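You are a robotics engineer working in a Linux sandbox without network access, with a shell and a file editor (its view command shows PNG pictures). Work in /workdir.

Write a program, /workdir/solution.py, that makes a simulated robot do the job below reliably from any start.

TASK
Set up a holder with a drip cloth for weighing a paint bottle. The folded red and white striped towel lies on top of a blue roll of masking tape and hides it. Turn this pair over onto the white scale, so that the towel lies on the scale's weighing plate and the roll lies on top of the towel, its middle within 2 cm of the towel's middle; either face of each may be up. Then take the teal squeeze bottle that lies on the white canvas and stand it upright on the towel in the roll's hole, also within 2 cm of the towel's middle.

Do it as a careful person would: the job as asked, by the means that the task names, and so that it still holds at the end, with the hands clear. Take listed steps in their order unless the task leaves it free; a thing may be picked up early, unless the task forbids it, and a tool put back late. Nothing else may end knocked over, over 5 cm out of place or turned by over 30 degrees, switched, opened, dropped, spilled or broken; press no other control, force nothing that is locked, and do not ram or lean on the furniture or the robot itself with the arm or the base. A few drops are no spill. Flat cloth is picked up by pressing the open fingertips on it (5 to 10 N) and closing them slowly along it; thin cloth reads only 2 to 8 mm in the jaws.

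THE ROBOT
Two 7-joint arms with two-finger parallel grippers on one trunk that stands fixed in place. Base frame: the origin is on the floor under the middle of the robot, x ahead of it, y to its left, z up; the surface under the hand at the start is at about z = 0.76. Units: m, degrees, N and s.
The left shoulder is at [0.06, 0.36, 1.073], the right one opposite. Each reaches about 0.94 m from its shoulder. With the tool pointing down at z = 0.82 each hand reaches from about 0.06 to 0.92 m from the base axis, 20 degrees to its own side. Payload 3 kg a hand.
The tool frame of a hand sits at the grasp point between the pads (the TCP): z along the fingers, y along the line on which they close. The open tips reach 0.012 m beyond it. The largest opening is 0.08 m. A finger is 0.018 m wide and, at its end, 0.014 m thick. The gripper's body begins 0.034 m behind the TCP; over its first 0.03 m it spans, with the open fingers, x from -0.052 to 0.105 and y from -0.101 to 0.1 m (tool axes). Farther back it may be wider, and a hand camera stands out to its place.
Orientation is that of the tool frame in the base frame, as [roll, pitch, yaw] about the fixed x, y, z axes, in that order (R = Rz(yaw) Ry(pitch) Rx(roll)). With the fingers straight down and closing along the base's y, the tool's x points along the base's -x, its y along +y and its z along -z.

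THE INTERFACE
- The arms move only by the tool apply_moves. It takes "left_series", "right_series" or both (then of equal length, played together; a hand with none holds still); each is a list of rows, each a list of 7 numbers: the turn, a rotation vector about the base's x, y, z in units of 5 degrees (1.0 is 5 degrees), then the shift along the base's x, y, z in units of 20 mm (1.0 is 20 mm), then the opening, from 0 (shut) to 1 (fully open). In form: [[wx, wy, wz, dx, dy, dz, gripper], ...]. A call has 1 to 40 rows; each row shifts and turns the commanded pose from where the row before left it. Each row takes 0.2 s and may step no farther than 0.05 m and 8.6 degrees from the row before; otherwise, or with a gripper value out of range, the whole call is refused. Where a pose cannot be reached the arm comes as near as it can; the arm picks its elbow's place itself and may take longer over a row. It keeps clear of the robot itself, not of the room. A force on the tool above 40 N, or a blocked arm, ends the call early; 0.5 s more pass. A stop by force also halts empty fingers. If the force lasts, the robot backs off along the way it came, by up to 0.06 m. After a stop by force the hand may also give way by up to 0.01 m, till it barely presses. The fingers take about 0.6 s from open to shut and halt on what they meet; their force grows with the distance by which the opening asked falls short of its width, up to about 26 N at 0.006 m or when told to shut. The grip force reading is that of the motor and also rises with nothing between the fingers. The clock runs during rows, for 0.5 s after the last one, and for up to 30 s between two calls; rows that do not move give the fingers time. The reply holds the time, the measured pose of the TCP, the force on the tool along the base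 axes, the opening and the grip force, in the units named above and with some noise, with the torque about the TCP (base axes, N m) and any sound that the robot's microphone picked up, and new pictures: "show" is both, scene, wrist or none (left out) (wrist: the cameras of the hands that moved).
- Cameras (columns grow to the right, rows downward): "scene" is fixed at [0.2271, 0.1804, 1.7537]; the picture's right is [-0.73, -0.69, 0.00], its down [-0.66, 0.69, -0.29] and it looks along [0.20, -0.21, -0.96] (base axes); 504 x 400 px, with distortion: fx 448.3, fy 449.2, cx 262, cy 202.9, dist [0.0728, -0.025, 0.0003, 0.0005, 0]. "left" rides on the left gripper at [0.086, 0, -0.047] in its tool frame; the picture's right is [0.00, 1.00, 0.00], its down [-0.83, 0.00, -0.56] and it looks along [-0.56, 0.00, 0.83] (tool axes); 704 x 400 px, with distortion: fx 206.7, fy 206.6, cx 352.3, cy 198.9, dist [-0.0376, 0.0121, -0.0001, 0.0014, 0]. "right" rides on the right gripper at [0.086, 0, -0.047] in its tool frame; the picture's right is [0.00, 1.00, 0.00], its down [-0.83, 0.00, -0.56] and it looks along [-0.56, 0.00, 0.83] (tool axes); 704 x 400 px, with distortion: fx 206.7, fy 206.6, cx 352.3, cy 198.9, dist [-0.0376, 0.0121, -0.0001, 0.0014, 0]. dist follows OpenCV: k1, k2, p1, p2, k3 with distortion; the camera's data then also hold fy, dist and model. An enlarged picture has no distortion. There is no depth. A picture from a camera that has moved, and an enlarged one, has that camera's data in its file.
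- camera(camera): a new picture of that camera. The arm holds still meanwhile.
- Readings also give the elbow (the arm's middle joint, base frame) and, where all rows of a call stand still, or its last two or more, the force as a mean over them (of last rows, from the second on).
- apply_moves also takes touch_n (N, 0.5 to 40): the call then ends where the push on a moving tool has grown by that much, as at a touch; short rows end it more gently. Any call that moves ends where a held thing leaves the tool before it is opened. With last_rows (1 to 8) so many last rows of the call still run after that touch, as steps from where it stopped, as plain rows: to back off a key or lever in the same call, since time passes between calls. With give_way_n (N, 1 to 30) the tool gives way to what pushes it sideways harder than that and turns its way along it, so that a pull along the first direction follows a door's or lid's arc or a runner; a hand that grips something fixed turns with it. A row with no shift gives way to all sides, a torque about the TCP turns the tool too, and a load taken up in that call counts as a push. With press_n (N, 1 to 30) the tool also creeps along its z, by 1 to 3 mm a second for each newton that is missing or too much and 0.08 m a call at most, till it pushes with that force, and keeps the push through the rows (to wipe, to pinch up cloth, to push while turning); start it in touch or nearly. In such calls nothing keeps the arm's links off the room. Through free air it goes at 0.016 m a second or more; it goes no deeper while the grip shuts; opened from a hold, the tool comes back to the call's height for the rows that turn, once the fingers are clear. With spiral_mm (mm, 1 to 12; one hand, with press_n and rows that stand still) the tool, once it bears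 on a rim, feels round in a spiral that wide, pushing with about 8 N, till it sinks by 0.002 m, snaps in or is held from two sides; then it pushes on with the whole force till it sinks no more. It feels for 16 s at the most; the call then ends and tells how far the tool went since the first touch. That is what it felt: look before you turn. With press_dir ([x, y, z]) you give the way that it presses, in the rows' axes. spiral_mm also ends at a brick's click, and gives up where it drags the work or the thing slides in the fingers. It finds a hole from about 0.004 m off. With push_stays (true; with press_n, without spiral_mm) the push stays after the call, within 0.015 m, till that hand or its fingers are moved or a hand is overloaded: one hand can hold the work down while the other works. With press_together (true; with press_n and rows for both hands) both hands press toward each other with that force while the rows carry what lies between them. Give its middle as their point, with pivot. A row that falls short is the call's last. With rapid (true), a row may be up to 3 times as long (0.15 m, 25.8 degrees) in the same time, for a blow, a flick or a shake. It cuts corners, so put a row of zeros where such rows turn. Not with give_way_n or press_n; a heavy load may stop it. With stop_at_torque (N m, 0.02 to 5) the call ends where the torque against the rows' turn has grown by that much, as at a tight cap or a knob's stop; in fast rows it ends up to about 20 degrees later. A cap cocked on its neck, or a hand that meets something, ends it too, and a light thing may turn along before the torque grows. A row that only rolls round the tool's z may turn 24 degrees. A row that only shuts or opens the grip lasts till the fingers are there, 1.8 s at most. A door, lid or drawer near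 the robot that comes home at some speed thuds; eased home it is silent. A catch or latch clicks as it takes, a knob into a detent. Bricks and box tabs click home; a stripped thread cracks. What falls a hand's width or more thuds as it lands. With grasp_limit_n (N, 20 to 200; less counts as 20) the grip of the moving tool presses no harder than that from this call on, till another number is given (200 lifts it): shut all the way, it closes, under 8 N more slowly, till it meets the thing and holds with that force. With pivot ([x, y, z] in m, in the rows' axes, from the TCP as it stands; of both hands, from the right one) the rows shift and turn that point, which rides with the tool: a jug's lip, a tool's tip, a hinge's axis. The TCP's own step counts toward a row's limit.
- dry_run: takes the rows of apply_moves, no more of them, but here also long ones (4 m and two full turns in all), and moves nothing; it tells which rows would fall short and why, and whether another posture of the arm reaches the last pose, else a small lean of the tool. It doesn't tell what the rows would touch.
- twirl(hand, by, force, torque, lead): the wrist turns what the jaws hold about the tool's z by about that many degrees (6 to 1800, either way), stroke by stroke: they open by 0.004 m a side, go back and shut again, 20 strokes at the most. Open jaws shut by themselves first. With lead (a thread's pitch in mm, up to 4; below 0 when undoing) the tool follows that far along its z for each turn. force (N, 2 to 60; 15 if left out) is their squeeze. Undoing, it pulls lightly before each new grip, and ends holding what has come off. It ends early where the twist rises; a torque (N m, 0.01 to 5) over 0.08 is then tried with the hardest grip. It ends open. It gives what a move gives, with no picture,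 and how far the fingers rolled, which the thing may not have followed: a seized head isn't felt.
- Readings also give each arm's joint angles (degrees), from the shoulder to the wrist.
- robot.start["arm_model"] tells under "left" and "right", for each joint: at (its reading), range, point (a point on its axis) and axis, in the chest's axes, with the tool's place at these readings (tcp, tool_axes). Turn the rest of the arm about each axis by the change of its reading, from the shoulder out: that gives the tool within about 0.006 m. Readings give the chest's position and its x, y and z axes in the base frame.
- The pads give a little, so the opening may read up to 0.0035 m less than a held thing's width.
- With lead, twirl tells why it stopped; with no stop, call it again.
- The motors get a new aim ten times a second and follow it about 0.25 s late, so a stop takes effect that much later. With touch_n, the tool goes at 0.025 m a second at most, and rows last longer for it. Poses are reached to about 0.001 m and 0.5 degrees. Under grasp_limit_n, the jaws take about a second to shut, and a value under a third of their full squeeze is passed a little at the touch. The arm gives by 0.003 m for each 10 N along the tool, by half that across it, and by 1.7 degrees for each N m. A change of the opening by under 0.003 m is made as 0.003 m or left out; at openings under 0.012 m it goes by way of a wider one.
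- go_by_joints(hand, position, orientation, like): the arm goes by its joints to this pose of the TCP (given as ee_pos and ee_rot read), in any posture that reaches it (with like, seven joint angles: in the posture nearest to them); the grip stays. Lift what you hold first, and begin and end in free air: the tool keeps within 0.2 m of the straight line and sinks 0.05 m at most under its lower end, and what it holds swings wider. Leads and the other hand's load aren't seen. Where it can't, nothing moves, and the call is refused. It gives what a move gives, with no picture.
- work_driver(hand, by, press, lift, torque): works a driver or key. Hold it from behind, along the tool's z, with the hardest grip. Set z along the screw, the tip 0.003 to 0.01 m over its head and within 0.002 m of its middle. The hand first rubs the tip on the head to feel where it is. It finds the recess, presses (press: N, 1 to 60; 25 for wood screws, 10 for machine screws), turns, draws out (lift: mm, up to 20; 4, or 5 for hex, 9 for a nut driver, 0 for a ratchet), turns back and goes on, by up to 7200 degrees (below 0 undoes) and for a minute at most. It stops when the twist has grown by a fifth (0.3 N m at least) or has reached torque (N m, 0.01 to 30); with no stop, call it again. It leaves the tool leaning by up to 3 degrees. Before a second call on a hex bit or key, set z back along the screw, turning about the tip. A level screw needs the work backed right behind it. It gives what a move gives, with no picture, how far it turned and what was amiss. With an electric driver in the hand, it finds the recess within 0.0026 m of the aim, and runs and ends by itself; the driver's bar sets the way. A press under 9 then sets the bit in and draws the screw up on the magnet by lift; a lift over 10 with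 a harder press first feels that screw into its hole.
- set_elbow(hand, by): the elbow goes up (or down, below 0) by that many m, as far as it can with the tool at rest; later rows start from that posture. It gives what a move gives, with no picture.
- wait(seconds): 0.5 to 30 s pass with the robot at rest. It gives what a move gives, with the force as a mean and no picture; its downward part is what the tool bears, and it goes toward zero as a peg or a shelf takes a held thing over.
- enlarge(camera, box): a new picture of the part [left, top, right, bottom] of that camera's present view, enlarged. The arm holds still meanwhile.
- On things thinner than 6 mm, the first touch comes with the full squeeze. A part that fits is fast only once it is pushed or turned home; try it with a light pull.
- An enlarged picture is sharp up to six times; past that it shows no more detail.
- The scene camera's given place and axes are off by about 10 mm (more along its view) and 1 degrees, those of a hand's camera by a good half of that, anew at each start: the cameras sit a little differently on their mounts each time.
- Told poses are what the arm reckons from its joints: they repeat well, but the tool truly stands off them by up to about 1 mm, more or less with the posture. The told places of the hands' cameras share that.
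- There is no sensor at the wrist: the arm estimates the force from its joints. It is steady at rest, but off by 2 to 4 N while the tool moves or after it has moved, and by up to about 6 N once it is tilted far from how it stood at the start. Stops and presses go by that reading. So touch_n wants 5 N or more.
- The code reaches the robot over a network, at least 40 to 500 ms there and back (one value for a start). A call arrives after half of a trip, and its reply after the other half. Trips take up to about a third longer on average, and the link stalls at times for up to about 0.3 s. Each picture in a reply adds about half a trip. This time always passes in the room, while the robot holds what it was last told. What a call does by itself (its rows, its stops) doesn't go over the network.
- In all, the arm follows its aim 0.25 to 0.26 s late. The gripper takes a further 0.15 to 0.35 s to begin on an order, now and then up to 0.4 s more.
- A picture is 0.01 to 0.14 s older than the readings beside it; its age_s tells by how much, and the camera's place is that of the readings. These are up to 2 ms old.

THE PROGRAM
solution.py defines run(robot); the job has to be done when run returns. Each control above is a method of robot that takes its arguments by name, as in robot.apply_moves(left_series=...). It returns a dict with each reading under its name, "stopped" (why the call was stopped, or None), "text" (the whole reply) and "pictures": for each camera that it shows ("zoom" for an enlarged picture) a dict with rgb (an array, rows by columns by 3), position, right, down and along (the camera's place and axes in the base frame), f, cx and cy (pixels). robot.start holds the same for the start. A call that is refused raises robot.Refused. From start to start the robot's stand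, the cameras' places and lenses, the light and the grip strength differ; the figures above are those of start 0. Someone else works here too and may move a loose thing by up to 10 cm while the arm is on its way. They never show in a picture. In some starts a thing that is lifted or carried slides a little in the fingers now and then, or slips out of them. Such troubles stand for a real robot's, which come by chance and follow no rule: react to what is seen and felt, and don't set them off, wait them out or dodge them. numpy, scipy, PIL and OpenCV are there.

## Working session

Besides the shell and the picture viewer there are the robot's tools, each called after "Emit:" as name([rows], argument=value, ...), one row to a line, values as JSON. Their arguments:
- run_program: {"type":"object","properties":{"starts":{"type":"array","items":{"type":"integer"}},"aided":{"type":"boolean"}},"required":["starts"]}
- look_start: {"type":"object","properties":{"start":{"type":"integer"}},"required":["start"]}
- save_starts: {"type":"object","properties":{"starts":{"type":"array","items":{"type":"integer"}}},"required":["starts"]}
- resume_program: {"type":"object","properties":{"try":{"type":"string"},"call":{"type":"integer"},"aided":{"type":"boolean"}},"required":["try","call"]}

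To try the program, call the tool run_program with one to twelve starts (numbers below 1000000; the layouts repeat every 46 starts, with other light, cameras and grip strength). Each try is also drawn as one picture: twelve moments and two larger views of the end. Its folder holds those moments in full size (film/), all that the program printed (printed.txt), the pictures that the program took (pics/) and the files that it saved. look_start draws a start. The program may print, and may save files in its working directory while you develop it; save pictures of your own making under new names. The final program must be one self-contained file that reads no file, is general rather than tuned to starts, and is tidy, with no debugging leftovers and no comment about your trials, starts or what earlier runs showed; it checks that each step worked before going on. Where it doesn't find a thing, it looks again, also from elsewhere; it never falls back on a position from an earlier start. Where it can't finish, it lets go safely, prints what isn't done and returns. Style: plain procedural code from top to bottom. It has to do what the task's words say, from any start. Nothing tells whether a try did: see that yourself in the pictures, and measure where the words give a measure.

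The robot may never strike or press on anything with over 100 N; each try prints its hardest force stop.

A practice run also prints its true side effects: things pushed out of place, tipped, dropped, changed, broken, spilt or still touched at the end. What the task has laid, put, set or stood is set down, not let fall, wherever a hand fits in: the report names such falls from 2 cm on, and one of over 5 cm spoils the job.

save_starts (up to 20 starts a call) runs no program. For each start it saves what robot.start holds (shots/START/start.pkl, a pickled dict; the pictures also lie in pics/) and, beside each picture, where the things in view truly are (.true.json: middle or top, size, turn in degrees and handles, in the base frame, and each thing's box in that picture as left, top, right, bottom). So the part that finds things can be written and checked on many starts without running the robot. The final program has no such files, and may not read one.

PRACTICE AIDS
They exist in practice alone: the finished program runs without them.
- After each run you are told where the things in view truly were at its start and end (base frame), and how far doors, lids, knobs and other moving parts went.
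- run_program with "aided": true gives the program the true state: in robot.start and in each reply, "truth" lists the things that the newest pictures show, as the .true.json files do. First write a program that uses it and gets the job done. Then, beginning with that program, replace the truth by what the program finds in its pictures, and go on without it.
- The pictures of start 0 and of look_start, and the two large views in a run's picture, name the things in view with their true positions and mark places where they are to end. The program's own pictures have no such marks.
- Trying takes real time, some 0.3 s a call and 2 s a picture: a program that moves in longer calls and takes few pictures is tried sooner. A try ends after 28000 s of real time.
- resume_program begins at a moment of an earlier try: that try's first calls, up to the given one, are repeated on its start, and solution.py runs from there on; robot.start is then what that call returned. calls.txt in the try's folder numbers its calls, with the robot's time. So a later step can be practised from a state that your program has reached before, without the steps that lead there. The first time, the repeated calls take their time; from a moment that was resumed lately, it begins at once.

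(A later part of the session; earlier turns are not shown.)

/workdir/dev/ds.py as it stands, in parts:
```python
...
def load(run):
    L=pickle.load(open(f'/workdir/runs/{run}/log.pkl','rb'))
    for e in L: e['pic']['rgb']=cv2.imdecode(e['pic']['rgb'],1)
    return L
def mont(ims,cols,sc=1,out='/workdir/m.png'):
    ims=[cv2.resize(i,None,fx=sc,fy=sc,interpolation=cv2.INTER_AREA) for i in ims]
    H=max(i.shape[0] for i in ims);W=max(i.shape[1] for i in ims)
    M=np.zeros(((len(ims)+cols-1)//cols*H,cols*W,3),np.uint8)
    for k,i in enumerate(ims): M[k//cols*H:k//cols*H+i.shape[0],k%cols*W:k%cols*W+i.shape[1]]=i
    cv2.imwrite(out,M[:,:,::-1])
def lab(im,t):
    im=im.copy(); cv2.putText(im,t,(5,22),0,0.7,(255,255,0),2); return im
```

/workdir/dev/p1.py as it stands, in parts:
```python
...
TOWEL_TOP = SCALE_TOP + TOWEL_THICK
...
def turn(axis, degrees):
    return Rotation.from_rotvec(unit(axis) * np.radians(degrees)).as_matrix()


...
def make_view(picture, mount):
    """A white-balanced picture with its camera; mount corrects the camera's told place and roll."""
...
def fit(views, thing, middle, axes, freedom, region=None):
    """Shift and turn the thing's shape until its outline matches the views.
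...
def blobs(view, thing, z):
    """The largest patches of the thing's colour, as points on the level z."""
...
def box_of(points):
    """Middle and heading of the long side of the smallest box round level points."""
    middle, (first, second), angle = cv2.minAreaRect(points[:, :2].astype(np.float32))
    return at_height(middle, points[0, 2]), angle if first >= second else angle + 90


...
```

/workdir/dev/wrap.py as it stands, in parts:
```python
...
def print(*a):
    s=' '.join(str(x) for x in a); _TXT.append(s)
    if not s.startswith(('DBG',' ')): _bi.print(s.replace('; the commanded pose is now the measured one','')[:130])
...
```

```bash
cd /workdir/dev; cat p2.py
```

```text
# ---------------------------------------------------------------- the arms

class Setback(Exception):
    """A step went wrong; let go, look again and carry on from what is there."""


def hand_axes(yaw, tilt=0.0, side=0.0):
    """Fingers down, then leaned: tilt away from the hand's camera, side along the closing line."""
    return turn(Z, yaw) @ turn(Y, -tilt) @ turn(X, side) @ np.diag([-1.0, 1.0, -1.0])


def left_yaw(axes):
    """The hand's yaw, counted within the left wrist's range."""
    return wrap(heading(axes[:, 1]) - 90 + 70) - 70


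def pose(rig, hand="left"):
    reply = rig["reply"]
    return (np.array(reply[hand + "_ee_pos"]),
            Rotation.from_euler("xyz", reply[hand + "_ee_rot"], degrees=True).as_matrix())


def shifted(rig, shift):
    position, axes = pose(rig)
    return position + shift, axes


def gap(rig, hand="left"):
    return rig["reply"][hand + "_finger_gap"]


def rows_between(start, end, opening, step, angle):
    spin = Rotation.from_matrix(end[1] @ start[1].T).as_rotvec(degrees=True)
    shift = end[0] - start[0]
    count = int(np.ceil(max(1, np.linalg.norm(shift) / step, np.linalg.norm(spin) / angle)))
    return [[*map(float, spin / count / 5), *map(float, shift / count / 0.02), float(opening)]] * count


def rows_through(rig, places, step=0.035, angle=7, hand="left"):
    """Rows through (position, axes) places; a long turn of the left hand goes the way that its wrist allows."""
    rows, last = [], pose(rig, hand)
    for place in places:
        swing = left_yaw(place[1]) - left_yaw(last[1])
        if hand == "left" and abs(swing) > 120:
            halfway = ((last[0] + place[0]) / 2, turn(Z, swing / 2) @ last[1])
            rows += rows_between(last, halfway, rig["opening"][hand], step, angle)
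            last = halfway
        rows += rows_between(last, place, rig["opening"][hand], step, angle)
        last = place
    return rows


def play(rig, rows, hand="left", **options):
    """Run rows; gives the reason if they were stopped."""
    for first in range(0, len(rows), 40):
        rig["reply"] = rig["robot"].apply_moves(**{hand + "_series": rows[first:first + 40]}, **options)
        if rig["reply"]["stopped"]:
            break
    return rig["reply"]["stopped"]


def move(rig, *places, hand="left", opening=None, step=0.035, angle=7, **options):
    if opening is not None:
        rig["opening"][hand] = opening
    rest = [[0, 0, 0, 0, 0, 0, float(rig["opening"][hand])]]
    stopped = play(rig, rows_through(rig, places, step, angle, hand) + rest, hand, **options)
    if stopped:
        raise Setback(stopped)


def arrive(rig, *places, **options):
    """Move the left hand, and make sure that it got there."""
    move(rig, *places, **options)
    (position, axes), (aim, aim_axes) = pose(rig), places[-1]
    if np.linalg.norm(position - aim) > 0.006 or Rotation.from_matrix(axes.T @ aim_axes).magnitude() > 0.07:
        raise Setback("the hand did not reach its place")


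def way_to(rig, position, axes):
    """Places that lead there from above: the hand rises before it travels, and sinks after."""
    now, facing = pose(rig)
    high = max(now[2], position[2])
    return (at_height(now, high), facing), (at_height(position, high), axes), (position, axes)


def in_reach(rig, *places):
    return "every row is in reach" in rig["robot"].dry_run(left_series=rows_through(rig, places, 0.15, 30))["text"]


def set_fingers(rig, opening, rows=2):
    """Open or shut the left hand gradually."""
    steps = list(np.linspace(rig["opening"]["left"], opening, rows + 1)[1:]) + [opening] * 3
    rig["opening"]["left"] = opening
    play(rig, [[0, 0, 0, 0, 0, 0, float(value)] for value in steps])


def check_grip(rig, thing):
    least, most = {"towel": (0.006, 0.04), "roll": (0.01, 0.03), "bottle": (0.033, 0.05)}[thing]
    if not least < gap(rig) < most:
        raise Setback("the %s is not in the fingers (gap %.0f mm)" % (thing, 1000 * gap(rig)))


def feel_down(rig, lowest, step=0.001):
    """Creep down until something bears the hand or its load; False if nothing did above the height lowest."""
    position, axes = pose(rig)
    return bool(play(rig, rows_through(rig, [(at_height(position, lowest), axes)], step), touch_n=5))


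def by_joints(rig, position, axes, like):
    """Go through free air into the posture nearest to like; by plain rows where that is refused."""
    try:
        rig["reply"] = rig["robot"].go_by_joints(
            hand="left", position=position.tolist(), like=like,
            orientation=Rotation.from_matrix(axes).as_euler("xyz", degrees=True).tolist())
    except rig["robot"].Refused:
        play(rig, rows_through(rig, [(position, axes)]))


def withdraw(rig):
    """Draw the left hand back along its fingers, lift it away and bring the arm to its ordinary posture."""
    position, axes = pose(rig)
    back = position - 0.05 * axes[:, 2] + 0.01 * Z
    home = np.array([0.5, 0.2, TABLE + 0.37])
    play(rig, rows_through(rig, [(back, axes)], 0.01))
    play(rig, rows_through(rig, [(at_height(back, home[2] - 0.07), axes), (home, axes)]))
    by_joints(rig, home, hand_axes(0), [20, 5, 0, 120, 0, 60, 20])


def let_go(rig):
    """Set down whatever is still held, open the fingers and take the hand away."""
    set_fingers(rig, rig["opening"]["left"])
    if rig["opening"]["left"] == 0 and gap(rig) > 0.004:
        feel_down(rig, TABLE + 0.015, 0.002)
        set_fingers(rig, min(1.0, (gap(rig) + 0.025) / 0.08))
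    withdraw(rig)


# ---------------------------------------------------------------- looking

OVERVIEWS = [(0.42, 0.05, 1.1), (0.52, 0.2, 1.12), (0.5, 0.0, 1.16), (0.36, 0.25, 1.14), (0.62, 0.1, 1.18)]


def look(rig, hand="left"):
    return make_view(rig["robot"].camera(camera=hand)["pictures"][hand], rig["mount"][hand])


def camera_at(position, axes):
    """The place of the hand that puts its camera at this position."""
    return position - axes @ [0.086, 0, -0.047], axes


def look_down(rig, camera, yaw=0.0, tilt=-25.0):
    """A picture from the left camera at this position."""
    move(rig, *way_to(rig, *camera_at(np.array(camera), hand_axes(yaw, tilt))), opening=1.0)
    return look(rig)


def calibrate(rig, hand, places):
    """Find the hand camera's offset, with the bare table behind the fingers."""
    for x, y in places:
        move(rig, camera_at(np.array([x, y, TABLE + 0.34]), hand_axes(0, -30)), hand=hand)
        mount = measure_mount(look(rig, hand), gap(rig, hand))
        if mount is not None:
            rig["mount"][hand] = mount
            return


def search(rig, thing, see):
    """Look from one place after another until see(view) finds the thing."""
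    for camera in OVERVIEWS:
        found = see(look_down(rig, camera))
        if found:
            return found
    raise Setback("the %s is not to be seen" % thing)


def look_closely(rig, thing, see, found):
    """Look from straight above the thing, following it if it is no longer there."""
    for _ in range(4):
        aim = found["middle"]
        found = see(look_down(rig, aim + 0.21 * Z)) or search(rig, thing, see)
        if apart(found["middle"], aim) < 0.025:
            return found
    raise Setback("the %s does not stay in sight" % thing)


# ---------------------------------------------------------------- the scale

def on_scale(rig, point):
    """From the frame of the weighing plate to the base frame."""
    return rig["scale"]["middle"] + turn(Z, rig["scale"]["yaw"]) @ point


def from_scale(rig, point):
    return turn(Z, -rig["scale"]["yaw"]) @ (point - rig["scale"]["middle"])


def post_watcher(rig):
    """Hold the right camera beside the scale, where it sees under the left hand."""
    move(rig, camera_at(rig["scale"]["middle"] + [0, -0.31, 0.21], hand_axes(90, 22)), hand="right")


def follow_scale(rig, view):
    """Whether the view shows that the scale has been moved; its new place is kept."""
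    seen = see_scale(view)
    if seen is None or seen["score"] < 0.8 or not 0.015 < apart(seen["button"], rig["scale"]["button"]) < 0.16:
        return False
    rig["scale"] = seen
    post_watcher(rig)
    return True


def inspect_scale(rig):
    """A view from above the scale, wherever it now is."""
    for _ in range(3):
        view = look_down(rig, rig["scale"]["middle"] + [0, 0.02, 0.3])
        if not follow_scale(rig, view):
            break
    return view


def hover(rig, point, axes):
    """Carry the left hand to a point in the plate's frame, and follow if the scale is moved meanwhile."""
    for _ in range(4):
        arrive(rig, (on_scale(rig, point), axes), step=0.02)
        if not follow_scale(rig, look(rig, "right")):
            break


# ---------------------------------------------------------------- the towel

def edge_point(towel, yaw, aside):
    """On the towel's edge that faces yaw + 90 degrees, this far along it from its middle."""
    axes = turn(Z, yaw)
    points = (towel["red"] - towel["middle"]) @ axes
    off_line = np.abs(points[:, 0] - aside)
    return towel["middle"] + axes @ [aside, points[off_line < off_line.min() + 0.025, 1].max() + 0.008, 0]


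def free_edge(rig, towel, untouched):
    """Where a finger fits under the towel: beside the roll or the scale that props it up.

    Gives the hand's yaw, the place along that edge, and whether the prop is the scale.
    """
    middle, yaw = towel["middle"], wrap(heading(towel["axes"][:, 0]), 90)
    plate = on_scale(rig, np.clip(from_scale(rig, middle), [0, -0.03, 0], [0, SCALE_END - 0.02, 0]))
    roll = None
    for points in towel["blue"][:1]:
        way = unit(at_height(points.mean(0) - middle, 0))
        roll = middle + way * (((points - middle) @ way).max() - ROLL_RADIUS)
    over_roll = roll is not None and apart(roll, middle) < 0.105
    over_scale = not over_roll and apart(plate, middle) < 0.095
    if untouched and roll is None and not over_scale:
        return yaw, 0.0, False
    offset = turn(Z, -yaw) @ ((roll if over_roll else plate if over_scale else middle) - middle)
    if over_roll and abs(offset[0]) > abs(offset[1]):
        return yaw, np.clip(offset[0], -0.05, 0.05), False
    return yaw - 90, np.clip(-offset[1], -0.05, 0.05), over_scale


def nudge_towel(rig, towel, yaw, aside, distance):
    """Push the towel on the scale by this distance toward yaw + 90 degrees, with shut fingers from the other edge."""
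    way, axes = turn(Z, yaw) @ Y, hand_axes(yaw)
    touch = at_height(edge_point(towel, yaw + 180, -aside), SCALE_TOP + 0.0145) - 0.012 * way
    arrive(rig, *way_to(rig, touch - 0.015 * way + 0.04 * Z, axes), opening=0.0)
    arrive(rig, (touch - 0.015 * way, axes), (touch + distance * way, axes), step=0.005, touch_n=10)
    move(rig, shifted(rig, -0.01 * way), shifted(rig, 0.08 * Z))


def scoop_towel(rig, towel, untouched):
    """Slide one finger under a free edge and shut the other on top; gives the grip's place along the edge."""
    def see(view):
        return see_towel(view, TOWEL_TOP)

    towel = look_closely(rig, "towel", see, towel)
    for _ in range(3):
        yaw, aside, over_scale = free_edge(rig, towel, untouched)
        overhang = from_scale(rig, edge_point(towel, yaw, aside))[0] - SCALE_SIDE
        print("DBG edge", yaw, aside, over_scale, overhang, edge_point(towel, yaw, aside), towel["middle"], towel["miss"])
        if over_scale and overhang < 0.017:
            nudge_towel(rig, towel, yaw, aside, 0.023 - overhang)
            towel = look_closely(rig, "towel", see, towel)
            yaw, aside, _ = free_edge(rig, towel, untouched)
        outward, axes = turn(Z, yaw) @ Y, hand_axes(yaw, 0, -47)
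        grasp = at_height(edge_point(towel, yaw, aside), TABLE + 0.05) - 0.03 * outward
        arrive(rig, *way_to(rig, grasp + 0.035 * outward + 0.08 * Z, axes))
        seen = see(look(rig))
        print("DBG via", seen and (seen["middle"] - towel["middle"], seen["miss"]))
        if seen and apart(seen["middle"], towel["middle"]) < 0.015 + 2 * towel["miss"]:
            break
        towel = look_closely(rig, "towel", see, seen or towel)
    else:
        raise Setback("the towel does not stay in sight")
    arrive(rig, (grasp + 0.035 * outward, axes), (grasp, axes), step=0.01, touch_n=12)
    set_fingers(rig, 0, rows=4)
    check_grip(rig, "towel")
    move(rig, (at_height(grasp - 0.01 * outward, TABLE + 0.11), axes),
         (at_height(grasp - 0.03 * outward, TABLE + 0.185), axes), step=0.015)
    check_grip(rig, "towel")
    return aside


def lay_towel(rig, aside):
    """Touch the hanging end down beyond the plate's middle and draw the held edge back and down."""
    def place(along, z, side):
        return on_scale(rig, [aside, along, z]), hand_axes(rig["scale"]["yaw"], 0, -side)

    hover(rig, [aside, -0.036, 0.167], hand_axes(rig["scale"]["yaw"], 0, -50))
    check_grip(rig, "towel")
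    move(rig, place(-0.039, 0.144, 50), place(-0.009, 0.136, 50), place(0.021, 0.115, 50), place(0.046, 0.082, 45),
         place(0.059, 0.046, 40), step=0.008)
    check_grip(rig, "towel")
    set_fingers(rig, 0.5, rows=1)
    move(rig, place(0.086, 0.042, 32), step=0.005, angle=2)
    move(rig, place(0.115, 0.125, 0))


# ---------------------------------------------------------------- the roll

def pick_roll(rig, roll):
    """Take the roll by its wall; gives the way from its middle to the fingers, with the hand at yaw 0."""
    def see(view):
        return see_roll(view, roll["middle"][2])

    roll = look_closely(rig, "roll", see, roll)
    for _ in range(4):
        way = unit(at_height(roll["middle"] - rig["scale"]["middle"], 0))
        if roll["middle"][2] > TABLE + ROLL_HEIGHT / 2 + 0.008 and apart(roll["middle"], rig["scale"]["middle"]) < 0.17:
            way = -way  # it lies or leans on the scale, so this side is the higher one
        axes = hand_axes(wrap(heading(way) - 90, 180))
        arrive(rig, *way_to(rig, roll["middle"] + ROLL_WALL * way + 0.06 * Z, axes), opening=0.7)
        seen = see(look(rig)) or look_closely(rig, "roll", see, roll)
        steady = apart(seen["middle"], roll["middle"]) < 0.007
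        roll = seen
        if steady:
            break
    else:
        raise Setback("the roll does not stay in sight")
    arrive(rig, *way_to(rig, roll["middle"] + ROLL_WALL * way + 0.035 * Z, axes), opening=0.7)
    if feel_down(rig, TABLE + ROLL_HEIGHT / 2 + 0.0035, 0.002):
        move(rig, shifted(rig, 0.004 * Z))
    set_fingers(rig, 0)
    check_grip(rig, "roll")
    return ROLL_WALL * np.sign(way @ axes[:, 1]) * Y


def set_roll(rig, wall, target):
    """Set the held roll down with its middle on the target, which is given in the plate's frame."""
    seat = TOWEL_TOP + ROLL_HEIGHT / 2 + 0.0035
    position, axes = pose(rig)
    move(rig, (at_height(position, seat + 0.035), axes), step=0.015)
    hover(rig, at_height(target + wall, seat + 0.035 - SCALE_TOP), hand_axes(rig["scale"]["yaw"]))
    check_grip(rig, "roll")
    feel_down(rig, seat - 0.006)
    check_grip(rig, "roll")
    set_fingers(rig, 0.5)
    move(rig, shifted(rig, 0.06 * Z))


# ---------------------------------------------------------------- the bottle

def rise_of(bottle):
    """Degrees by which the cap points up: 0 when it lies, 90 when it stands."""
    rise = np.degrees(np.arcsin(np.clip(bottle["axes"][2, 2], -1, 1)))
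    return 0.0 if abs(rise) < 8 else 90.0 if rise > 78 else rise


def find_bottle(rig):
    """Look for the bottle with two views from each place, over the canvas first."""
    position, axes = pose(rig)
    move(rig, (at_height(position, max(position[2], TABLE + 0.32)), axes), opening=1.0)
    by_joints(rig, np.array([0.7, 0.1, TABLE + 0.32]), hand_axes(-180, -40), [25, 25, 0, 100, 0, 30, -155])
    for x, y in ((0.75, 0.1), (0.6, 0.05), (0.72, 0.28), (0.7, -0.1)):
        bottle = see_bottle([look_down(rig, (x, y + side, TABLE + 0.41), -180, -40) for side in (-0.07, 0.07)])
        print("DBG found", bottle and (bottle["middle"], bottle["axes"][:, 2], bottle["miss"]))
        if bottle:
            return bottle
    raise Setback("the teal bottle is not to be seen")


def bottle_grasp(bottle, along, yaw, tilt):
    """The hand's place for a grip this far toward the cap; tilt is the hand's tilt when the bottle lies."""
    rise = rise_of(bottle)
    yaw = yaw if rise == 90 else heading(bottle["axes"][:, 2]) - 180
    return bottle["middle"] + along * bottle["axes"][:, 2] + 0.0015 * Z, hand_axes(yaw, tilt - rise)


def grip_bottle(rig, bottle, along, tilts):
    """Shut the fingers on the bottle with the first tilt in reach; gives that tilt and its place in the hand."""
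    for _ in range(4):
        for yaw, tilt in [(yaw, max(tilt, rise_of(bottle) - 70)) for tilt in tilts for yaw in (-190, -165, -140, -210)]:
            grasp, axes = bottle_grasp(bottle, along, yaw, tilt)
            way = way_to(rig, grasp - 0.08 * axes[:, 2], axes)
            if in_reach(rig, *way, (grasp, axes)):
                break
        else:
            raise Setback("the bottle is out of reach")
        arrive(rig, *way[:2], (way[2][0] + 0.04 * Z, axes), opening=0.85)
        arrive(rig, way[2], touch_n=12)
        seen = fit([look(rig)], "bottle", bottle["middle"], bottle["axes"], [0.05, 0.05, 0.005, 0, 0, 30])
        print("DBG close", seen and (seen["middle"], seen["axes"][:, 2], seen["miss"]))
        if seen is None or seen["miss"] > 0.004:
            raise Setback("the bottle is no longer where it was")
        steady = np.linalg.norm(seen["middle"] - bottle["middle"]) < 0.012
        bottle = seen
        if steady:
            break
    grasp, axes = bottle_grasp(bottle, along, yaw, tilt)
    arrive(rig, (grasp - 0.06 * axes[:, 2], axes), (grasp, axes), step=0.01, touch_n=12)
    set_fingers(rig, 0)
    check_grip(rig, "bottle")
    return tilt, axes.T @ (bottle["middle"] - grasp), axes.T @ bottle["axes"]


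def fetch_bottle(rig, bottle, spot):
    """Lay the bottle on a free spot of the table, cap away from the robot, where the hand can take it for standing."""
    outward = bottle["axes"][0, 2]
    tilt, offset, _ = grip_bottle(rig, bottle, -0.012, [min(20, -30 * outward), min(20, -50 * outward), 0])
    position, axes = pose(rig)
    high = max(position[2] + 0.02, TABLE + 0.13) + 0.04 * (rise_of(bottle) != 0)
    lying = hand_axes(-180, tilt)
    seat = at_height(spot, TABLE + BOTTLE_RADIUS) - lying @ offset
    move(rig, (at_height(position, high), axes), step=0.01)
    move(rig, (at_height(seat + 0.03 * X, high), lying), step=0.025)
    arrive(rig, (seat + 0.025 * Z, lying), step=0.02)
    check_grip(rig, "bottle")
    feel_down(rig, seat[2] - 0.012)
    check_grip(rig, "bottle")
    set_fingers(rig, 0.85)
    move(rig, shifted(rig, 0.08 * Z))
    return {"middle": at_height(spot, TABLE + BOTTLE_RADIUS), "axes": turn(Y, 90)}


def stand_bottle(rig, bottle, target):
    """Turn the bottle upright and set it down on the target, which is given in the plate's frame."""
    _, offset, held_axes = grip_bottle(rig, bottle, 0.014, [20])
    position, axes = pose(rig)
    upright = hand_axes(-190, -70)
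    high = TOWEL_TOP + ROLL_HEIGHT + BOTTLE_HALF + 0.044
    move(rig, (position + 0.035 * Z, axes), step=0.015)
    move(rig, (at_height(position, high), upright), step=0.02, angle=5)
    hover(rig, at_height(target, high - SCALE_TOP), upright)
    check_grip(rig, "bottle")

    # The right camera shows how far it has slid or swung in the fingers.
    position, axes = pose(rig)
    seen = fit([look(rig, "right")], "bottle", position + axes @ offset, axes @ held_axes, [0.05, 0.002, 0.05, 1, 60, 0])
    print("DBG held", seen and (seen["middle"], seen["axes"][:, 2], seen["miss"]), position + axes @ offset)
    if seen is None:
        seen = {"middle": position + axes @ offset, "axes": axes @ held_axes}
    lean = np.degrees(np.arctan2(seen["axes"][0, 2], seen["axes"][2, 2]))
    right = turn(axes[:, 1], np.clip(lean, -15, 20))
    seat = on_scale(rig, at_height(target, TOWEL_THICK + BOTTLE_HALF)) - right @ (seen["middle"] - position)
    arrive(rig, (at_height(seat, position[2]), right @ axes), (seat + 0.015 * Z, right @ axes), step=0.01)
    check_grip(rig, "bottle")
    feel_down(rig, seat[2] - 0.012)
    set_fingers(rig, 1.0)
    withdraw(rig)


def stands_on(views, towel):
    """Whether the views show the bottle upright on the towel's middle."""
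    bottle = fit(views, "bottle", at_height(towel["middle"], TOWEL_TOP + BOTTLE_HALF), np.eye(3),
                 [0.03, 0.03, 0.02, 20, 20, 0])
    print("DBG stood", bottle and (bottle["middle"], bottle["axes"][:, 2], bottle["miss"]))
    return (bottle is not None and bottle["miss"] < 0.004 and rise_of(bottle) == 90
            and apart(bottle["middle"], towel["middle"]) < 0.015 and bottle["middle"][2] < TOWEL_TOP + BOTTLE_HALF + 0.015)


# ---------------------------------------------------------------- the job

def next_step(rig, job):
    """Look at the scale and do the first step that is still open; True when none is.

    A thing counts as placed only if the hand has set it down there, not if it fell there.
    """
    if rig["scale"] is None:
        calibrate(rig, "right", [(0.42, -0.28), (0.38, -0.32), (0.46, -0.25)])
        calibrate(rig, "left", [(0.42, 0.08), (0.38, 0.12), (0.46, 0.16)])
        rig["scale"] = search(rig, "scale", see_scale)
        job["spot_x"] = rig["scale"]["middle"][0] + 0.11
        post_watcher(rig)
    view = inspect_scale(rig)
    towel = see_towel(view, TOWEL_TOP - TOWEL_THICK / 2) or search(rig, "towel", lambda v: see_towel(v, TOWEL_TOP))
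    roll = see_roll(view, TOWEL_TOP)
    print("DBG scale", rig["scale"]["middle"], rig["scale"]["yaw"], "towel", towel["middle"], towel["miss"], "roll", roll and (roll["middle"], roll["miss"]))
    target = from_scale(rig, towel["middle"])

    laid = apart(target, (0, 0)) < 0.025 and towel["miss"] < 0.005
    if job["placed"] == 0 or (job["placed"] == 1 and not laid and not job["roll_taken"]):
        job["placed"], job["scoops"] = 0, job["scoops"] + 1
        lay_towel(rig, scoop_towel(rig, towel, job["scoops"] == 1))
        job["placed"] = 1
        return False

    spot = np.array([job["spot_x"], rig["scale"]["middle"][1] + 0.23, TABLE])
    if job["placed"] == 1 or (roll and apart(roll["middle"], towel["middle"]) > 0.012):
        job["placed"], job["roll_taken"] = 1, True
        set_roll(rig, pick_roll(rig, roll or search(rig, "roll", lambda v: see_roll(v, TOWEL_TOP))), target)
        job["placed"] = 2
        return False

    if job["placed"] == 3 and roll and stands_on([view, look(rig, "right")], towel):
        return True
    job["placed"] = 2
    bottle = find_bottle(rig)
    if rise_of(bottle) != 90:
        bottle = fetch_bottle(rig, bottle, spot)
    stand_bottle(rig, bottle, (target + from_scale(rig, roll["middle"])) / 2 if roll else target)
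    job["placed"] = 3
    return False


def run(robot):
    rig = {"robot": robot, "reply": robot.start, "opening": {"left": 1.0, "right": 1.0},
           "mount": {"left": np.zeros(4), "right": np.zeros(4)}, "scale": None}
    job = {"placed": 0, "scoops": 0, "roll_taken": False}
    work(rig, job)


def work(rig, job):
    for _ in range(10):
        try:
            if next_step(rig, job):
                withdraw(rig)
                print("Done.")
                return
        except Setback as setback:
            print("Setback:", setback)
            let_go(rig)
    print("Not done")
```

```bash
cd /workdir/dev; cat wrap.py; echo ------; cat inj.py; echo ------; cat mk.sh; echo -----; cat ev.py; echo -----; cat ds.py; echo ----; cat xb.py; echo; cat pv.py
```

```text
# ======== DEV WRAPPER
import pickle as _pk, sys as _sys, os as _os, traceback as _tb, builtins as _bi
np.set_printoptions(precision=4, suppress=True, linewidth=200, legacy='1.25')
_LOG=[];_TXT=[]
_NM={'folded tea towel':'towel','masking tape':'roll','teal paint bottle':'bottle','white paint scale':'scale'}
def print(*a):
    s=' '.join(str(x) for x in a); _TXT.append(s)
    if not s.startswith(('DBG',' ')): _bi.print(s.replace('; the commanded pose is now the measured one','')[:130])
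class _Spy:
    def __init__(s,r):
        s._r=r; s.start=r.start; s._last={}; s._n=0; s._truth(r.start,'start'); s._gap=0.08; s._inj=None
        if 'INJ' in globals():
            p=r.start['pictures']['scene']; key=round(float(p['position'][0]),4)
            s._inj=[list(x) for x in INJ[_KEYS[key]]]; print('INJ',s._inj)
    def _truth(s,r,who):
        t=r.get('truth')
        if not t: return None
        if isinstance(t,dict): t=t.get('things',t)
        T={x['name']:x for x in t}
        for n,k in _NM.items():
            if n in T:
                v=np.r_[np.array(T[n]['centre'])*1000,T[n]['yaw'],T[n]['tilt']]
                if k not in s._last or np.abs(v-s._last[k]).max()>2.5:
                    print('    TRUE',k,v.round().astype(int)); s._last[k]=v
        return T
    def __getattr__(s,name):
        f=getattr(s._r,name)
        if not callable(f) or isinstance(f,type): return f
        def g(**k):
            who='/'.join(x.name for x in _tb.extract_stack()[:-1] if x.name in globals() and x.name not in('run','_run','play','move','arrive','look','work','next_step'))
            r=None
            if s._inj and name=='apply_moves' and who==s._inj[0][0] and 'left_series' in k and k['left_series'][0][6]==0 and 0.005<s._gap<0.05:
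                s._inj[0][1]-=1
                if s._inj[0][1]<0:
                    rows=k['left_series']; n=max(1,int((len(rows)-1)*s._inj[0][2])-1); o=(s._gap+0.012)/0.08; s._inj.pop(0)
                    f(left_series=rows[:n]+[x[:6]+[o] for x in (rows+rows[-1:]*3)[n:n+3]]+[[0]*6+[o]]*2)
                    r=dict(f(left_series=[[0]*7]*2)); r['stopped']='INJECTED'; s._n+=1
            if r is None: r=f(**k)
            s._n+=1
            if name=='camera':
                c=k['camera']; print('  #%d pic%d %s %s'%(s._n,len(_LOG),c,who)); T=s._truth(r,who); p=dict(r['pictures'][c]); p['rgb']=cv2.imencode('.png',p['rgb'])[1]
                _LOG.append(dict(tag=who,cam=c,pic=p,truth=T,n=s._n))
            elif name=='dry_run':
                if 'every row' not in r['text']: print('  #%d dry'%s._n,r['text'][:150])
            else:
                h='right' if 'right_series' in k and 'left_series' not in k else 'left'; s._gap=r['left_finger_gap']
                print('  #%d t%.0f %s %s'%(s._n,r['clock'],h[0],who),np.round(np.array(r[h+'_ee_pos'])*1000).astype(int),'F',np.round(r[h+'_wrist_force']).astype(int),'g%.1f'%(1000*r[h+'_finger_gap']),(r['stopped'] or '').replace('stopped in ','').replace('(left hand): the','')[:50],'q',str(np.round(r[h+'_joint angles']).astype(int).tolist()).replace(' ',''))
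            return r
        return g
_run=run
def run(robot):
    try: _run(_Spy(robot))
    except _Stop as e: print('STOP',e)
    except Exception: print(_tb.format_exc()[-190:]); _TXT.append(_tb.format_exc())
    finally:
        _pk.dump(_LOG,open('log.pkl','wb')); open('log.txt','w').write('\n'.join(_TXT)+'\n')
class _Stop(Exception): pass
------
# inj.py "start:phase,nth,frac[;...]" ... [stop=fn]  -> writes xi.py
import sys,pickle
I={};K={};stop=None
for a in sys.argv[1:]:
    if a.startswith('stop='): stop=a[5:]; continue
    s,r=a.split(':'); s=int(s)
    I[s]=[(x.split(',')[0],int(x.split(',')[1]),float(x.split(',')[2])) for x in r.split(';')]
    K[round(float(pickle.load(open(f'/workdir/shots/{s}/start.pkl','rb'))['pictures']['scene']['position'][0]),4)]=s
assert len(K)==len(I)
t=f'\nINJ={I!r}\n_KEYS={K!r}\n'
if stop: t+=f'def {stop}(*a): raise _Stop("{stop}")\n'
open('xi.py','w').write(t)
------
#!/bin/bash
cd /workdir/dev; cat p1.py p2.py "$@" wrap.py > ../solution.py; python3 -m py_compile ../solution.py && echo ok
-----
import sys,glob,re
# brief event listing: TRUE lines with their picture tags, setbacks, unexpected stops
for d in sorted(glob.glob('/workdir/runs/%s_start*'%sys.argv[1]),key=lambda s:int(s.split('start')[-1])):
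    if len(sys.argv)>2 and d.split('start')[-1] not in sys.argv[2:]: continue
    tag='start'; out=[]; first={}
    for l in open(d+'/log.txt'):
        l=l.rstrip()
        m=re.match(r'  #(\d+) pic(\d+) \w+ ?(\w*)',l)
        if m: tag=m[3][:9]+m[2]
        elif l.startswith('    TRUE'):
            k=l.split()[1]; v=[int(x) for x in re.findall(r'-?\d+',l)]
            if k not in first: first[k]=v
            if tag!='start' and not tag.startswith('calib'):
                o=first['scale']; out.append('%s:%s(%d,%d,%d|%d,%d)'%(tag,k[0].upper(),v[0]-o[0],v[1]-o[1]-18,v[2],v[3],v[4]))
        elif l.startswith('Setback') or 'Error' in l or 'towel off' in l or l.startswith('Not'): out.append('<<'+l[:110]+'>>')
    print(d.split('_')[-1],' '.join(out))
-----
import pickle,cv2,numpy as np,glob
def load(run):
    L=pickle.load(open(f'/workdir/runs/{run}/log.pkl','rb'))
    for e in L: e['pic']['rgb']=cv2.imdecode(e['pic']['rgb'],1)
    return L
def mont(ims,cols,sc=1,out='/workdir/m.png'):
    ims=[cv2.resize(i,None,fx=sc,fy=sc,interpolation=cv2.INTER_AREA) for i in ims]
    H=max(i.shape[0] for i in ims);W=max(i.shape[1] for i in ims)
    M=np.zeros(((len(ims)+cols-1)//cols*H,cols*W,3),np.uint8)
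    for k,i in enumerate(ims): M[k//cols*H:k//cols*H+i.shape[0],k%cols*W:k%cols*W+i.shape[1]]=i
    cv2.imwrite(out,M[:,:,::-1])
def lab(im,t):
    im=im.copy(); cv2.putText(im,t,(5,22),0,0.7,(255,255,0),2); return im
----

def mkrig(robot,g=1.0):
    rig={"robot": robot, "reply": robot.start, "opening": {"left": g, "right": 1.0}, "mount": {"left": np.zeros(4), "right": np.zeros(4)}}
    if 'left_ee_pos' not in robot.start: rig['reply']=robot.wait(seconds=0.5)
    return rig
def tru(rig,n='folded tea towel',cam='right'):
    t=rig['robot'].camera(camera=cam)['truth']
    if isinstance(t,dict): t=t.get('things',t)
    return {x['name']:x for x in t}.get(n)

import sys; from ds import *
# pv.py run cols scale idx...
L=load(sys.argv[1]); mont([lab(L[int(i)]['pic']['rgb'],i+' '+L[int(i)]['tag'][-22:]) for i in sys.argv[4:]],int(sys.argv[2]),float(sys.argv[3]))
```

```bash
cd /workdir/dev; ls ../runs | tail -12; cat > t5.py <<'E'
import sys; from ds import *
exec(open('p1.py').read())
np.set_printoptions(precision=3,suppress=True)
for run in sys.argv[1:]:
    L=load(run)
    for k,e in enumerate(L):
        if e['cam']!='left' or 'calib' in e['tag']: continue
        v=make_view(e['pic'],np.zeros(4))
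        out=[]
        for points in blobs(v,'towel',TOWEL_TOP):
            m,a=box_of(points)
            fs=[fit([v], "towel", m, turn(Z, a + q), [0.05, 0.05, 0.003, 0, 0, 20], points) for q in (0, 90)]
            out.append((len(points),m[:2],[(f['middle'][:2],round(f['miss'],3)) for f in fs if f]))
        print(run,k,e['tag'][-25:],out)
E
python3 t5.py 029_start2; grep -v "^  #" ../runs/029_start4/log.txt | cut -c1-170 | head -60
```

```text
028_start15
028_start16
028_start18
028_start22
029_start0
029_start1
029_start2
029_start3
029_start4
029_start5
029_start6
029_start7
029_start2 2 search/look_down [(407, array([0.448, 0.152]), [(array([0.448, 0.15 ]), 0.001), (array([0.446, 0.149]), 0.005)])]
029_start2 3 inspect_scale/look_down [(395, array([0.448, 0.154]), [(array([0.447, 0.15 ]), 0.001), (array([0.445, 0.145]), 0.005)])]
029_start2 4 el/look_closely/look_down [(443, array([0.45, 0.15]), [(array([0.449, 0.15 ]), 0.001), (array([0.449, 0.149]), 0.005)])]
029_start2 5 scoop_towel [(361, array([0.446, 0.152]), [(array([0.45 , 0.151]), 0.003), (array([0.442, 0.146]), 0.006)])]
029_start2 6 inspect_scale/look_down [(156, array([0.445, 0.062]), [(array([0.47 , 0.095]), 0.039), (array([0.46 , 0.104]), 0.039)])]
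029_start2 7 search/look_down [(179, array([0.42, 0.05]), [(array([0.437, 0.029]), 0.038), (array([0.448, 0.022]), 0.037)])]
029_start2 8 search/look_down [(205, array([0.452, 0.052]), [(array([0.475, 0.028]), 0.033), (array([0.458, 0.019]), 0.034)])]
029_start2 9 search/look_down [(166, array([0.443, 0.058]), [(array([0.456, 0.077]), 0.03), (array([0.439, 0.093]), 0.031)])]
029_start2 10 search/look_down [(168, array([0.447, 0.054]), [(array([0.464, 0.029]), 0.035), (array([0.456, 0.02 ]), 0.035)])]
029_start2 11 search/look_down [(186, array([0.452, 0.058]), [(array([0.453, 0.022]), 0.037), (array([0.457, 0.018]), 0.036)])]
029_start2 12 inspect_scale/look_down [(153, array([0.446, 0.062]), [(array([0.471, 0.073]), 0.038), (array([0.466, 0.094]), 0.039)])]
029_start2 13 search/look_down [(179, array([0.417, 0.05 ]), [(array([0.429, 0.058]), 0.038), (array([0.448, 0.021]), 0.037)])]
029_start2 14 search/look_down [(203, array([0.452, 0.056]), [(array([0.475, 0.028]), 0.033), (array([0.468, 0.019]), 0.034)])]
029_start2 15 search/look_down [(165, array([0.443, 0.058]), [(array([0.445, 0.085]), 0.031), (array([0.439, 0.093]), 0.031)])]
029_start2 16 search/look_down [(172, array([0.447, 0.054]), [(array([0.464, 0.028]), 0.034), (array([0.456, 0.02 ]), 0.035)])]
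029_start2 17 search/look_down [(187, array([0.452, 0.058]), [(array([0.456, 0.048]), 0.036), (array([0.457, 0.017]), 0.036)])]
029_start2 18 inspect_scale/look_down [(157, array([0.443, 0.061]), [(array([0.449, 0.088]), 0.035), (array([0.441, 0.098]), 0.035)])]
029_start2 19 search/look_down [(175, array([0.417, 0.05 ]), [(array([0.429, 0.059]), 0.038), (array([0.448, 0.022]), 0.037)])]
029_start2 20 search/look_down [(206, array([0.452, 0.056]), [(array([0.475, 0.028]), 0.033), (array([0.467, 0.019]), 0.033)])]
029_start2 21 search/look_down [(169, array([0.443, 0.058]), [(array([0.446, 0.086]), 0.031), (array([0.438, 0.094]), 0.031)])]
029_start2 22 search/look_down [(169, array([0.448, 0.054]), [(array([0.465, 0.028]), 0.035), (array([0.461, 0.024]), 0.035)])]
029_start2 23 search/look_down [(190, array([0.462, 0.058]), [(array([0.485, 0.032]), 0.035), (array([0.463, 0.058]), 0.035)])]
029_start2 24 inspect_scale/look_down [(153, array([0.444, 0.062]), [(array([0.471, 0.075]), 0.039), (array([0.447, 0.066]), 0.04)])]
029_start2 25 search/look_down [(186, array([0.419, 0.05 ]), [(array([0.437, 0.029]), 0.038), (array([0.448, 0.022]), 0.037)])]
029_start2 26 search/look_down [(206, array([0.452, 0.056]), [(array([0.476, 0.028]), 0.033), (array([0.468, 0.019]), 0.033)])]
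029_start2 27 search/look_down [(167, array([0.445, 0.058]), [(array([0.457, 0.078]), 0.03), (array([0.439, 0.094]), 0.031)])]
029_start2 28 search/look_down [(172, array([0.448, 0.054]), [(array([0.464, 0.029]), 0.034), (array([0.465, 0.029]), 0.034)])]
029_start2 29 search/look_down [(184, array([0.462, 0.058]), [(array([0.489, 0.036]), 0.035), (array([0.463, 0.058]), 0.036)])]
029_start2 30 inspect_scale/look_down [(150, array([0.446, 0.062]), [(array([0.471, 0.07 ]), 0.038), (array([0.463, 0.068]), 0.039)])]
029_start2 31 search/look_down [(177, array([0.417, 0.049]), [(array([0.428, 0.058]), 0.038), (array([0.448, 0.022]), 0.037)])]
029_start2 32 search/look_down [(207, array([0.452, 0.056]), [(array([0.471, 0.034]), 0.034), (array([0.467, 0.019]), 0.034)])]
029_start2 33 search/look_down [(171, array([0.444, 0.057]), [(array([0.445, 0.085]), 0.031), (array([0.438, 0.094]), 0.031)])]
029_start2 34 search/look_down [(175, array([0.446, 0.055]), [(array([0.463, 0.029]), 0.034), (array([0.455, 0.02 ]), 0.035)])]
029_start2 35 search/look_down [(190, array([0.462, 0.058]), [(array([0.488, 0.036]), 0.035), (array([0.463, 0.058]), 0.036)])]
029_start2 36 inspect_scale/look_down [(150, array([0.443, 0.061]), [(array([0.471, 0.07 ]), 0.039), (array([0.464, 0.075]), 0.039)])]
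029_start2 37 search/look_down [(183, array([0.419, 0.049]), [(array([0.437, 0.029]), 0.038), (array([0.448, 0.022]), 0.037)])]
029_start2 38 search/look_down [(207, array([0.452, 0.056]), [(array([0.475, 0.027]), 0.033), (array([0.467, 0.019]), 0.033)])]
029_start2 39 search/look_down [(166, array([0.443, 0.06 ]), [(array([0.45 , 0.085]), 0.031), (array([0.438, 0.095]), 0.032)])]
029_start2 40 search/look_down [(175, array([0.448, 0.055]), [(array([0.464, 0.029]), 0.034), (array([0.456, 0.02 ]), 0.035)])]
029_start2 41 search/look_down [(188, array([0.462, 0.058]), [(array([0.478, 0.028]), 0.035), (array([0.463, 0.058]), 0.036)])]
029_start2 42 inspect_scale/look_down [(155, array([0.443, 0.062]), [(array([0.467, 0.089]), 0.039), (array([0.461, 0.103]), 0.039)])]
029_start2 43 search/look_down [(177, array([0.419, 0.05 ]), [(array([0.437, 0.028]), 0.038), (array([0.447, 0.021]), 0.037)])]
029_start2 44 search/look_down [(207, array([0.452, 0.056]), [(array([0.472, 0.03 ]), 0.033), (array([0.467, 0.019]), 0.033)])]
029_start2 45 search/look_down [(165, array([0.444, 0.059]), [(array([0.445, 0.085]), 0.031), (array([0.438, 0.094]), 0.031)])]
029_start2 46 search/look_down [(169, array([0.446, 0.054]), [(array([0.465, 0.029]), 0.034), (array([0.457, 0.02 ]), 0.035)])]
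029_start2 47 search/look_down [(190, array([0.46 , 0.058]), [(array([0.479, 0.025]), 0.035), (array([0.46 , 0.058]), 0.035)])]
029_start2 48 inspect_scale/look_down [(154, array([0.446, 0.062]), [(array([0.471, 0.07 ]), 0.038), (array([0.46 , 0.103]), 0.039)])]
029_start2 49 search/look_down [(175, array([0.419, 0.05 ]), [(array([0.43 , 0.052]), 0.038), (array([0.452, 0.02 ]), 0.037)])]
029_start2 50 search/look_down [(202, array([0.452, 0.056]), [(array([0.467, 0.041]), 0.034), (array([0.467, 0.019]), 0.034)])]
029_start2 51 search/look_down [(168, array([0.443, 0.06 ]), [(array([0.445, 0.085]), 0.031), (array([0.438, 0.095]), 0.032)])]
029_start2 52 search/look_down [(173, array([0.448, 0.054]), [(array([0.464, 0.028]), 0.035), (array([0.463, 0.026]), 0.035)])]
029_start2 53 search/look_down [(181, array([0.462, 0.058]), [(array([0.486, 0.032]), 0.035), (array([0.463, 0.058]), 0.036)])]
029_start2 54 inspect_scale/look_down [(152, array([0.446, 0.062]), [(array([0.469, 0.095]), 0.038), (array([0.46 , 0.104]), 0.039)])]
029_start2 55 search/look_down [(179, array([0.419, 0.049]), [(array([0.437, 0.029]), 0.038), (array([0.444, 0.016]), 0.037)])]
029_start2 56 search/look_down [(199, array([0.452, 0.054]), [(array([0.475, 0.028]), 0.033), (array([0.458, 0.018]), 0.034)])]
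029_start2 57 search/look_down [(166, array([0.443, 0.058]), [(array([0.445, 0.085]), 0.031), (array([0.439, 0.094]), 0.031)])]
029_start2 58 search/look_down [(169, array([0.447, 0.054]), [(array([0.465, 0.028]), 0.035), (array([0.463, 0.026]), 0.035)])]
029_start2 59 search/look_down [(192, array([0.452, 0.058]), [(array([0.452, 0.022]), 0.036), (array([0.457, 0.018]), 0.035)])]
    TRUE towel [400 150 793 -90   0]
    TRUE bottle [824  92 870 -91  90]
    TRUE scale [ 415 -120  769    0    0]
INJ [['lay_towel/hover', 0, 0.8]]
    TRUE roll [400 150 772 -90   0]
DBG scale [ 0.4165 -0.0983  0.778 ] 1.5 towel [0.3984 0.1504 0.792 ] 0.001155777705948239 roll None
DBG edge 0.8875778169316675 0.0 False -0.08380255484019367 [0.3991 0.2281 0.7922] [0.4003 0.1494 0.7922] 0.0005950507997049445
DBG via (array([-0.0003, -0.0007, -0.0004]), 0.0023357629804248085)
Setback: stopped in row 10 (left hand): the held thing left the tool; the commanded pose is now the measured one
    TRUE towel [400 151 788 -90   0]
DBG scale [ 0.4165 -0.0983  0.778 ] 1.5 towel [0.3983 0.151  0.7841] 0.004217911273992282 roll None
DBG edge -92.78053594368504 -0.0 False 5.263860856993818e-05 [0.4852 0.1445 0.791 ] [0.4043 0.1484 0.791 ] 0.007573026406962885
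DBG via (array([0.0004, 0.001 , 0.0007]), 0.005855184341012628)
Setback: INJECTED
    TRUE towel [ 397 -134  793  -45   11]
DBG scale [ 0.4165 -0.0983  0.778 ] 1.5 towel [ 0.3977 -0.1495  0.7846] 0.006546661402596397 roll (array([0.4022, 0.1475, 0.7757]), 0.00026657670303441733)
DBG edge -132.5370666438524 -0.026564808862101295 True -0.014942206762864153 [ 0.4788 -0.1848  0.7916] [ 0.4038 -0.152   0.7916] 0.009632378822241983
    TRUE towel [ 411 -180  794  -58   17]
DBG via (array([0.0016, 0.0058, 0.0014]), 0.0051733430209272456)
Setback: stopped in row 9 (left hand): the force on the tool changed by as much as was asked; the commanded pose now lies on the row's line, as far along as the tool got
DBG scale [ 0.4165 -0.0983  0.778 ] 1.5 towel [ 0.4143 -0.1862  0.7849] 0.005562517596438645 roll (array([0.4023, 0.1476, 0.7757]), 0.0002776641818999847)
DBG edge -56.91260483963697 -0.049432115975288016 True -0.03508618767943185 [ 0.4565 -0.1027  0.791 ] [ 0.4165 -0.1878  0.791 ] 0.008330596743861033
    TRUE towel [ 453 -185  784  -79   15]
DBG via (array([0.0043, 0.0065, 0.0014]), 0.009619495976077353)
Setback: the towel is not in the fingers (gap 0 mm)
    TRUE towel [ 414 -216  777  -69    0]
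DBG scale [ 0.4165 -0.0983  0.778 ] 1.5 towel [ 0.4189 -0.2189  0.784 ] 0.009620059688358322 roll (array([0.4022, 0.1475, 0.7755]), 0.00024933496949415226)
Setback: stopped in row 9 (left hand): the force on the tool passed its limit at 40 N (the readings are from after the stop); the commanded pose is now the measured one
DBG scale [ 0.4165 -0.0983  0.778 ] 1.5 towel [ 0.4189 -0.2182  0.7842] 0.009210154381471615 roll (array([0.402 , 0.1477, 0.7753]), 0.0002809747694021233)
Setback: stopped in row 8 (left hand): the force on the tool passed its limit at 40 N (the readings are from after the stop); the commanded pose is now the measured one
DBG scale [ 0.4165 -0.0983  0.778 ] 1.5 towel [ 0.4188 -0.2187  0.7842] 0.009491630796125458 roll (array([0.4021, 0.1474, 0.7756]), 0.00030875296877134806)
Setback: stopped in row 9 (left hand): the force on the tool passed its limit at 40 N (the readings are from after the stop); the commanded pose is now the measured one
DBG scale [ 0.4165 -0.0983  0.778 ] 1.5 towel [ 0.4186 -0.2179  0.7842] 0.009142509376095237 roll (array([0.4021, 0.1478, 0.7758]), 0.00025772554400976187)
DBG edge -68.11528750293617 -0.05 True -0.015825874805314603 [ 0.4769 -0.1447  0.7913] [ 0.4196 -0.2217  0.7913] 0.010997648660609698
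Setback: stopped in row 4 (right hand): the force on the tool passed its limit at 47 N (the readings are from after the stop) (hand on the other arm); the commanded pose 
DBG scale [ 0.4165 -0.0983  0.778 ] 1.5 towel [ 0.4189 -0.2187  0.7839] 0.009420573793344456 roll (array([0.4022, 0.1476, 0.7753]), 0.00023608026381585745)
Setback: stopped in row 9 (right hand): the force on the tool passed its limit at 40 N (the readings are from after the stop); the commanded pose is now the measured one
DBG scale [ 0.4165 -0.0983  0.778 ] 1.5 towel [ 0.4189 -0.2184  0.7842] 0.009251760067813102 roll (array([0.4021, 0.1472, 0.7755]), 0.00024304466463143603)
DBG edge -68.12960783021134 -0.05 True -0.017906583838202886 [ 0.4748 -0.1456  0.7914] [ 0.4194 -0.2217  0.7914] 0.010910741055925694
Setback: stopped in row 3 (right hand): the force on the tool passed its limit at 40 N (the readings are from after the stop); the commanded pose is now the measured one
Not done
```

```bash
cd /workdir/dev; python3 - <<'E'
from ds import *
a=load('029_start2'); b=load('029_start4')
ims=[lab(a[i]['pic']['rgb'],'2:%d'%i) for i in (6,8)]
idx=[k for k,e in enumerate(b) if 'inspect' in e['tag']]
print(idx)
ims+=[lab(b[i]['pic']['rgb'],'4:%d'%i) for i in idx[1:5]]
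ims=[i[:,100:600] for i in ims]
mont(ims,3,1)
E
```

```text
[3, 6, 9, 14, 19, 20, 21, 22, 24, 25]
```

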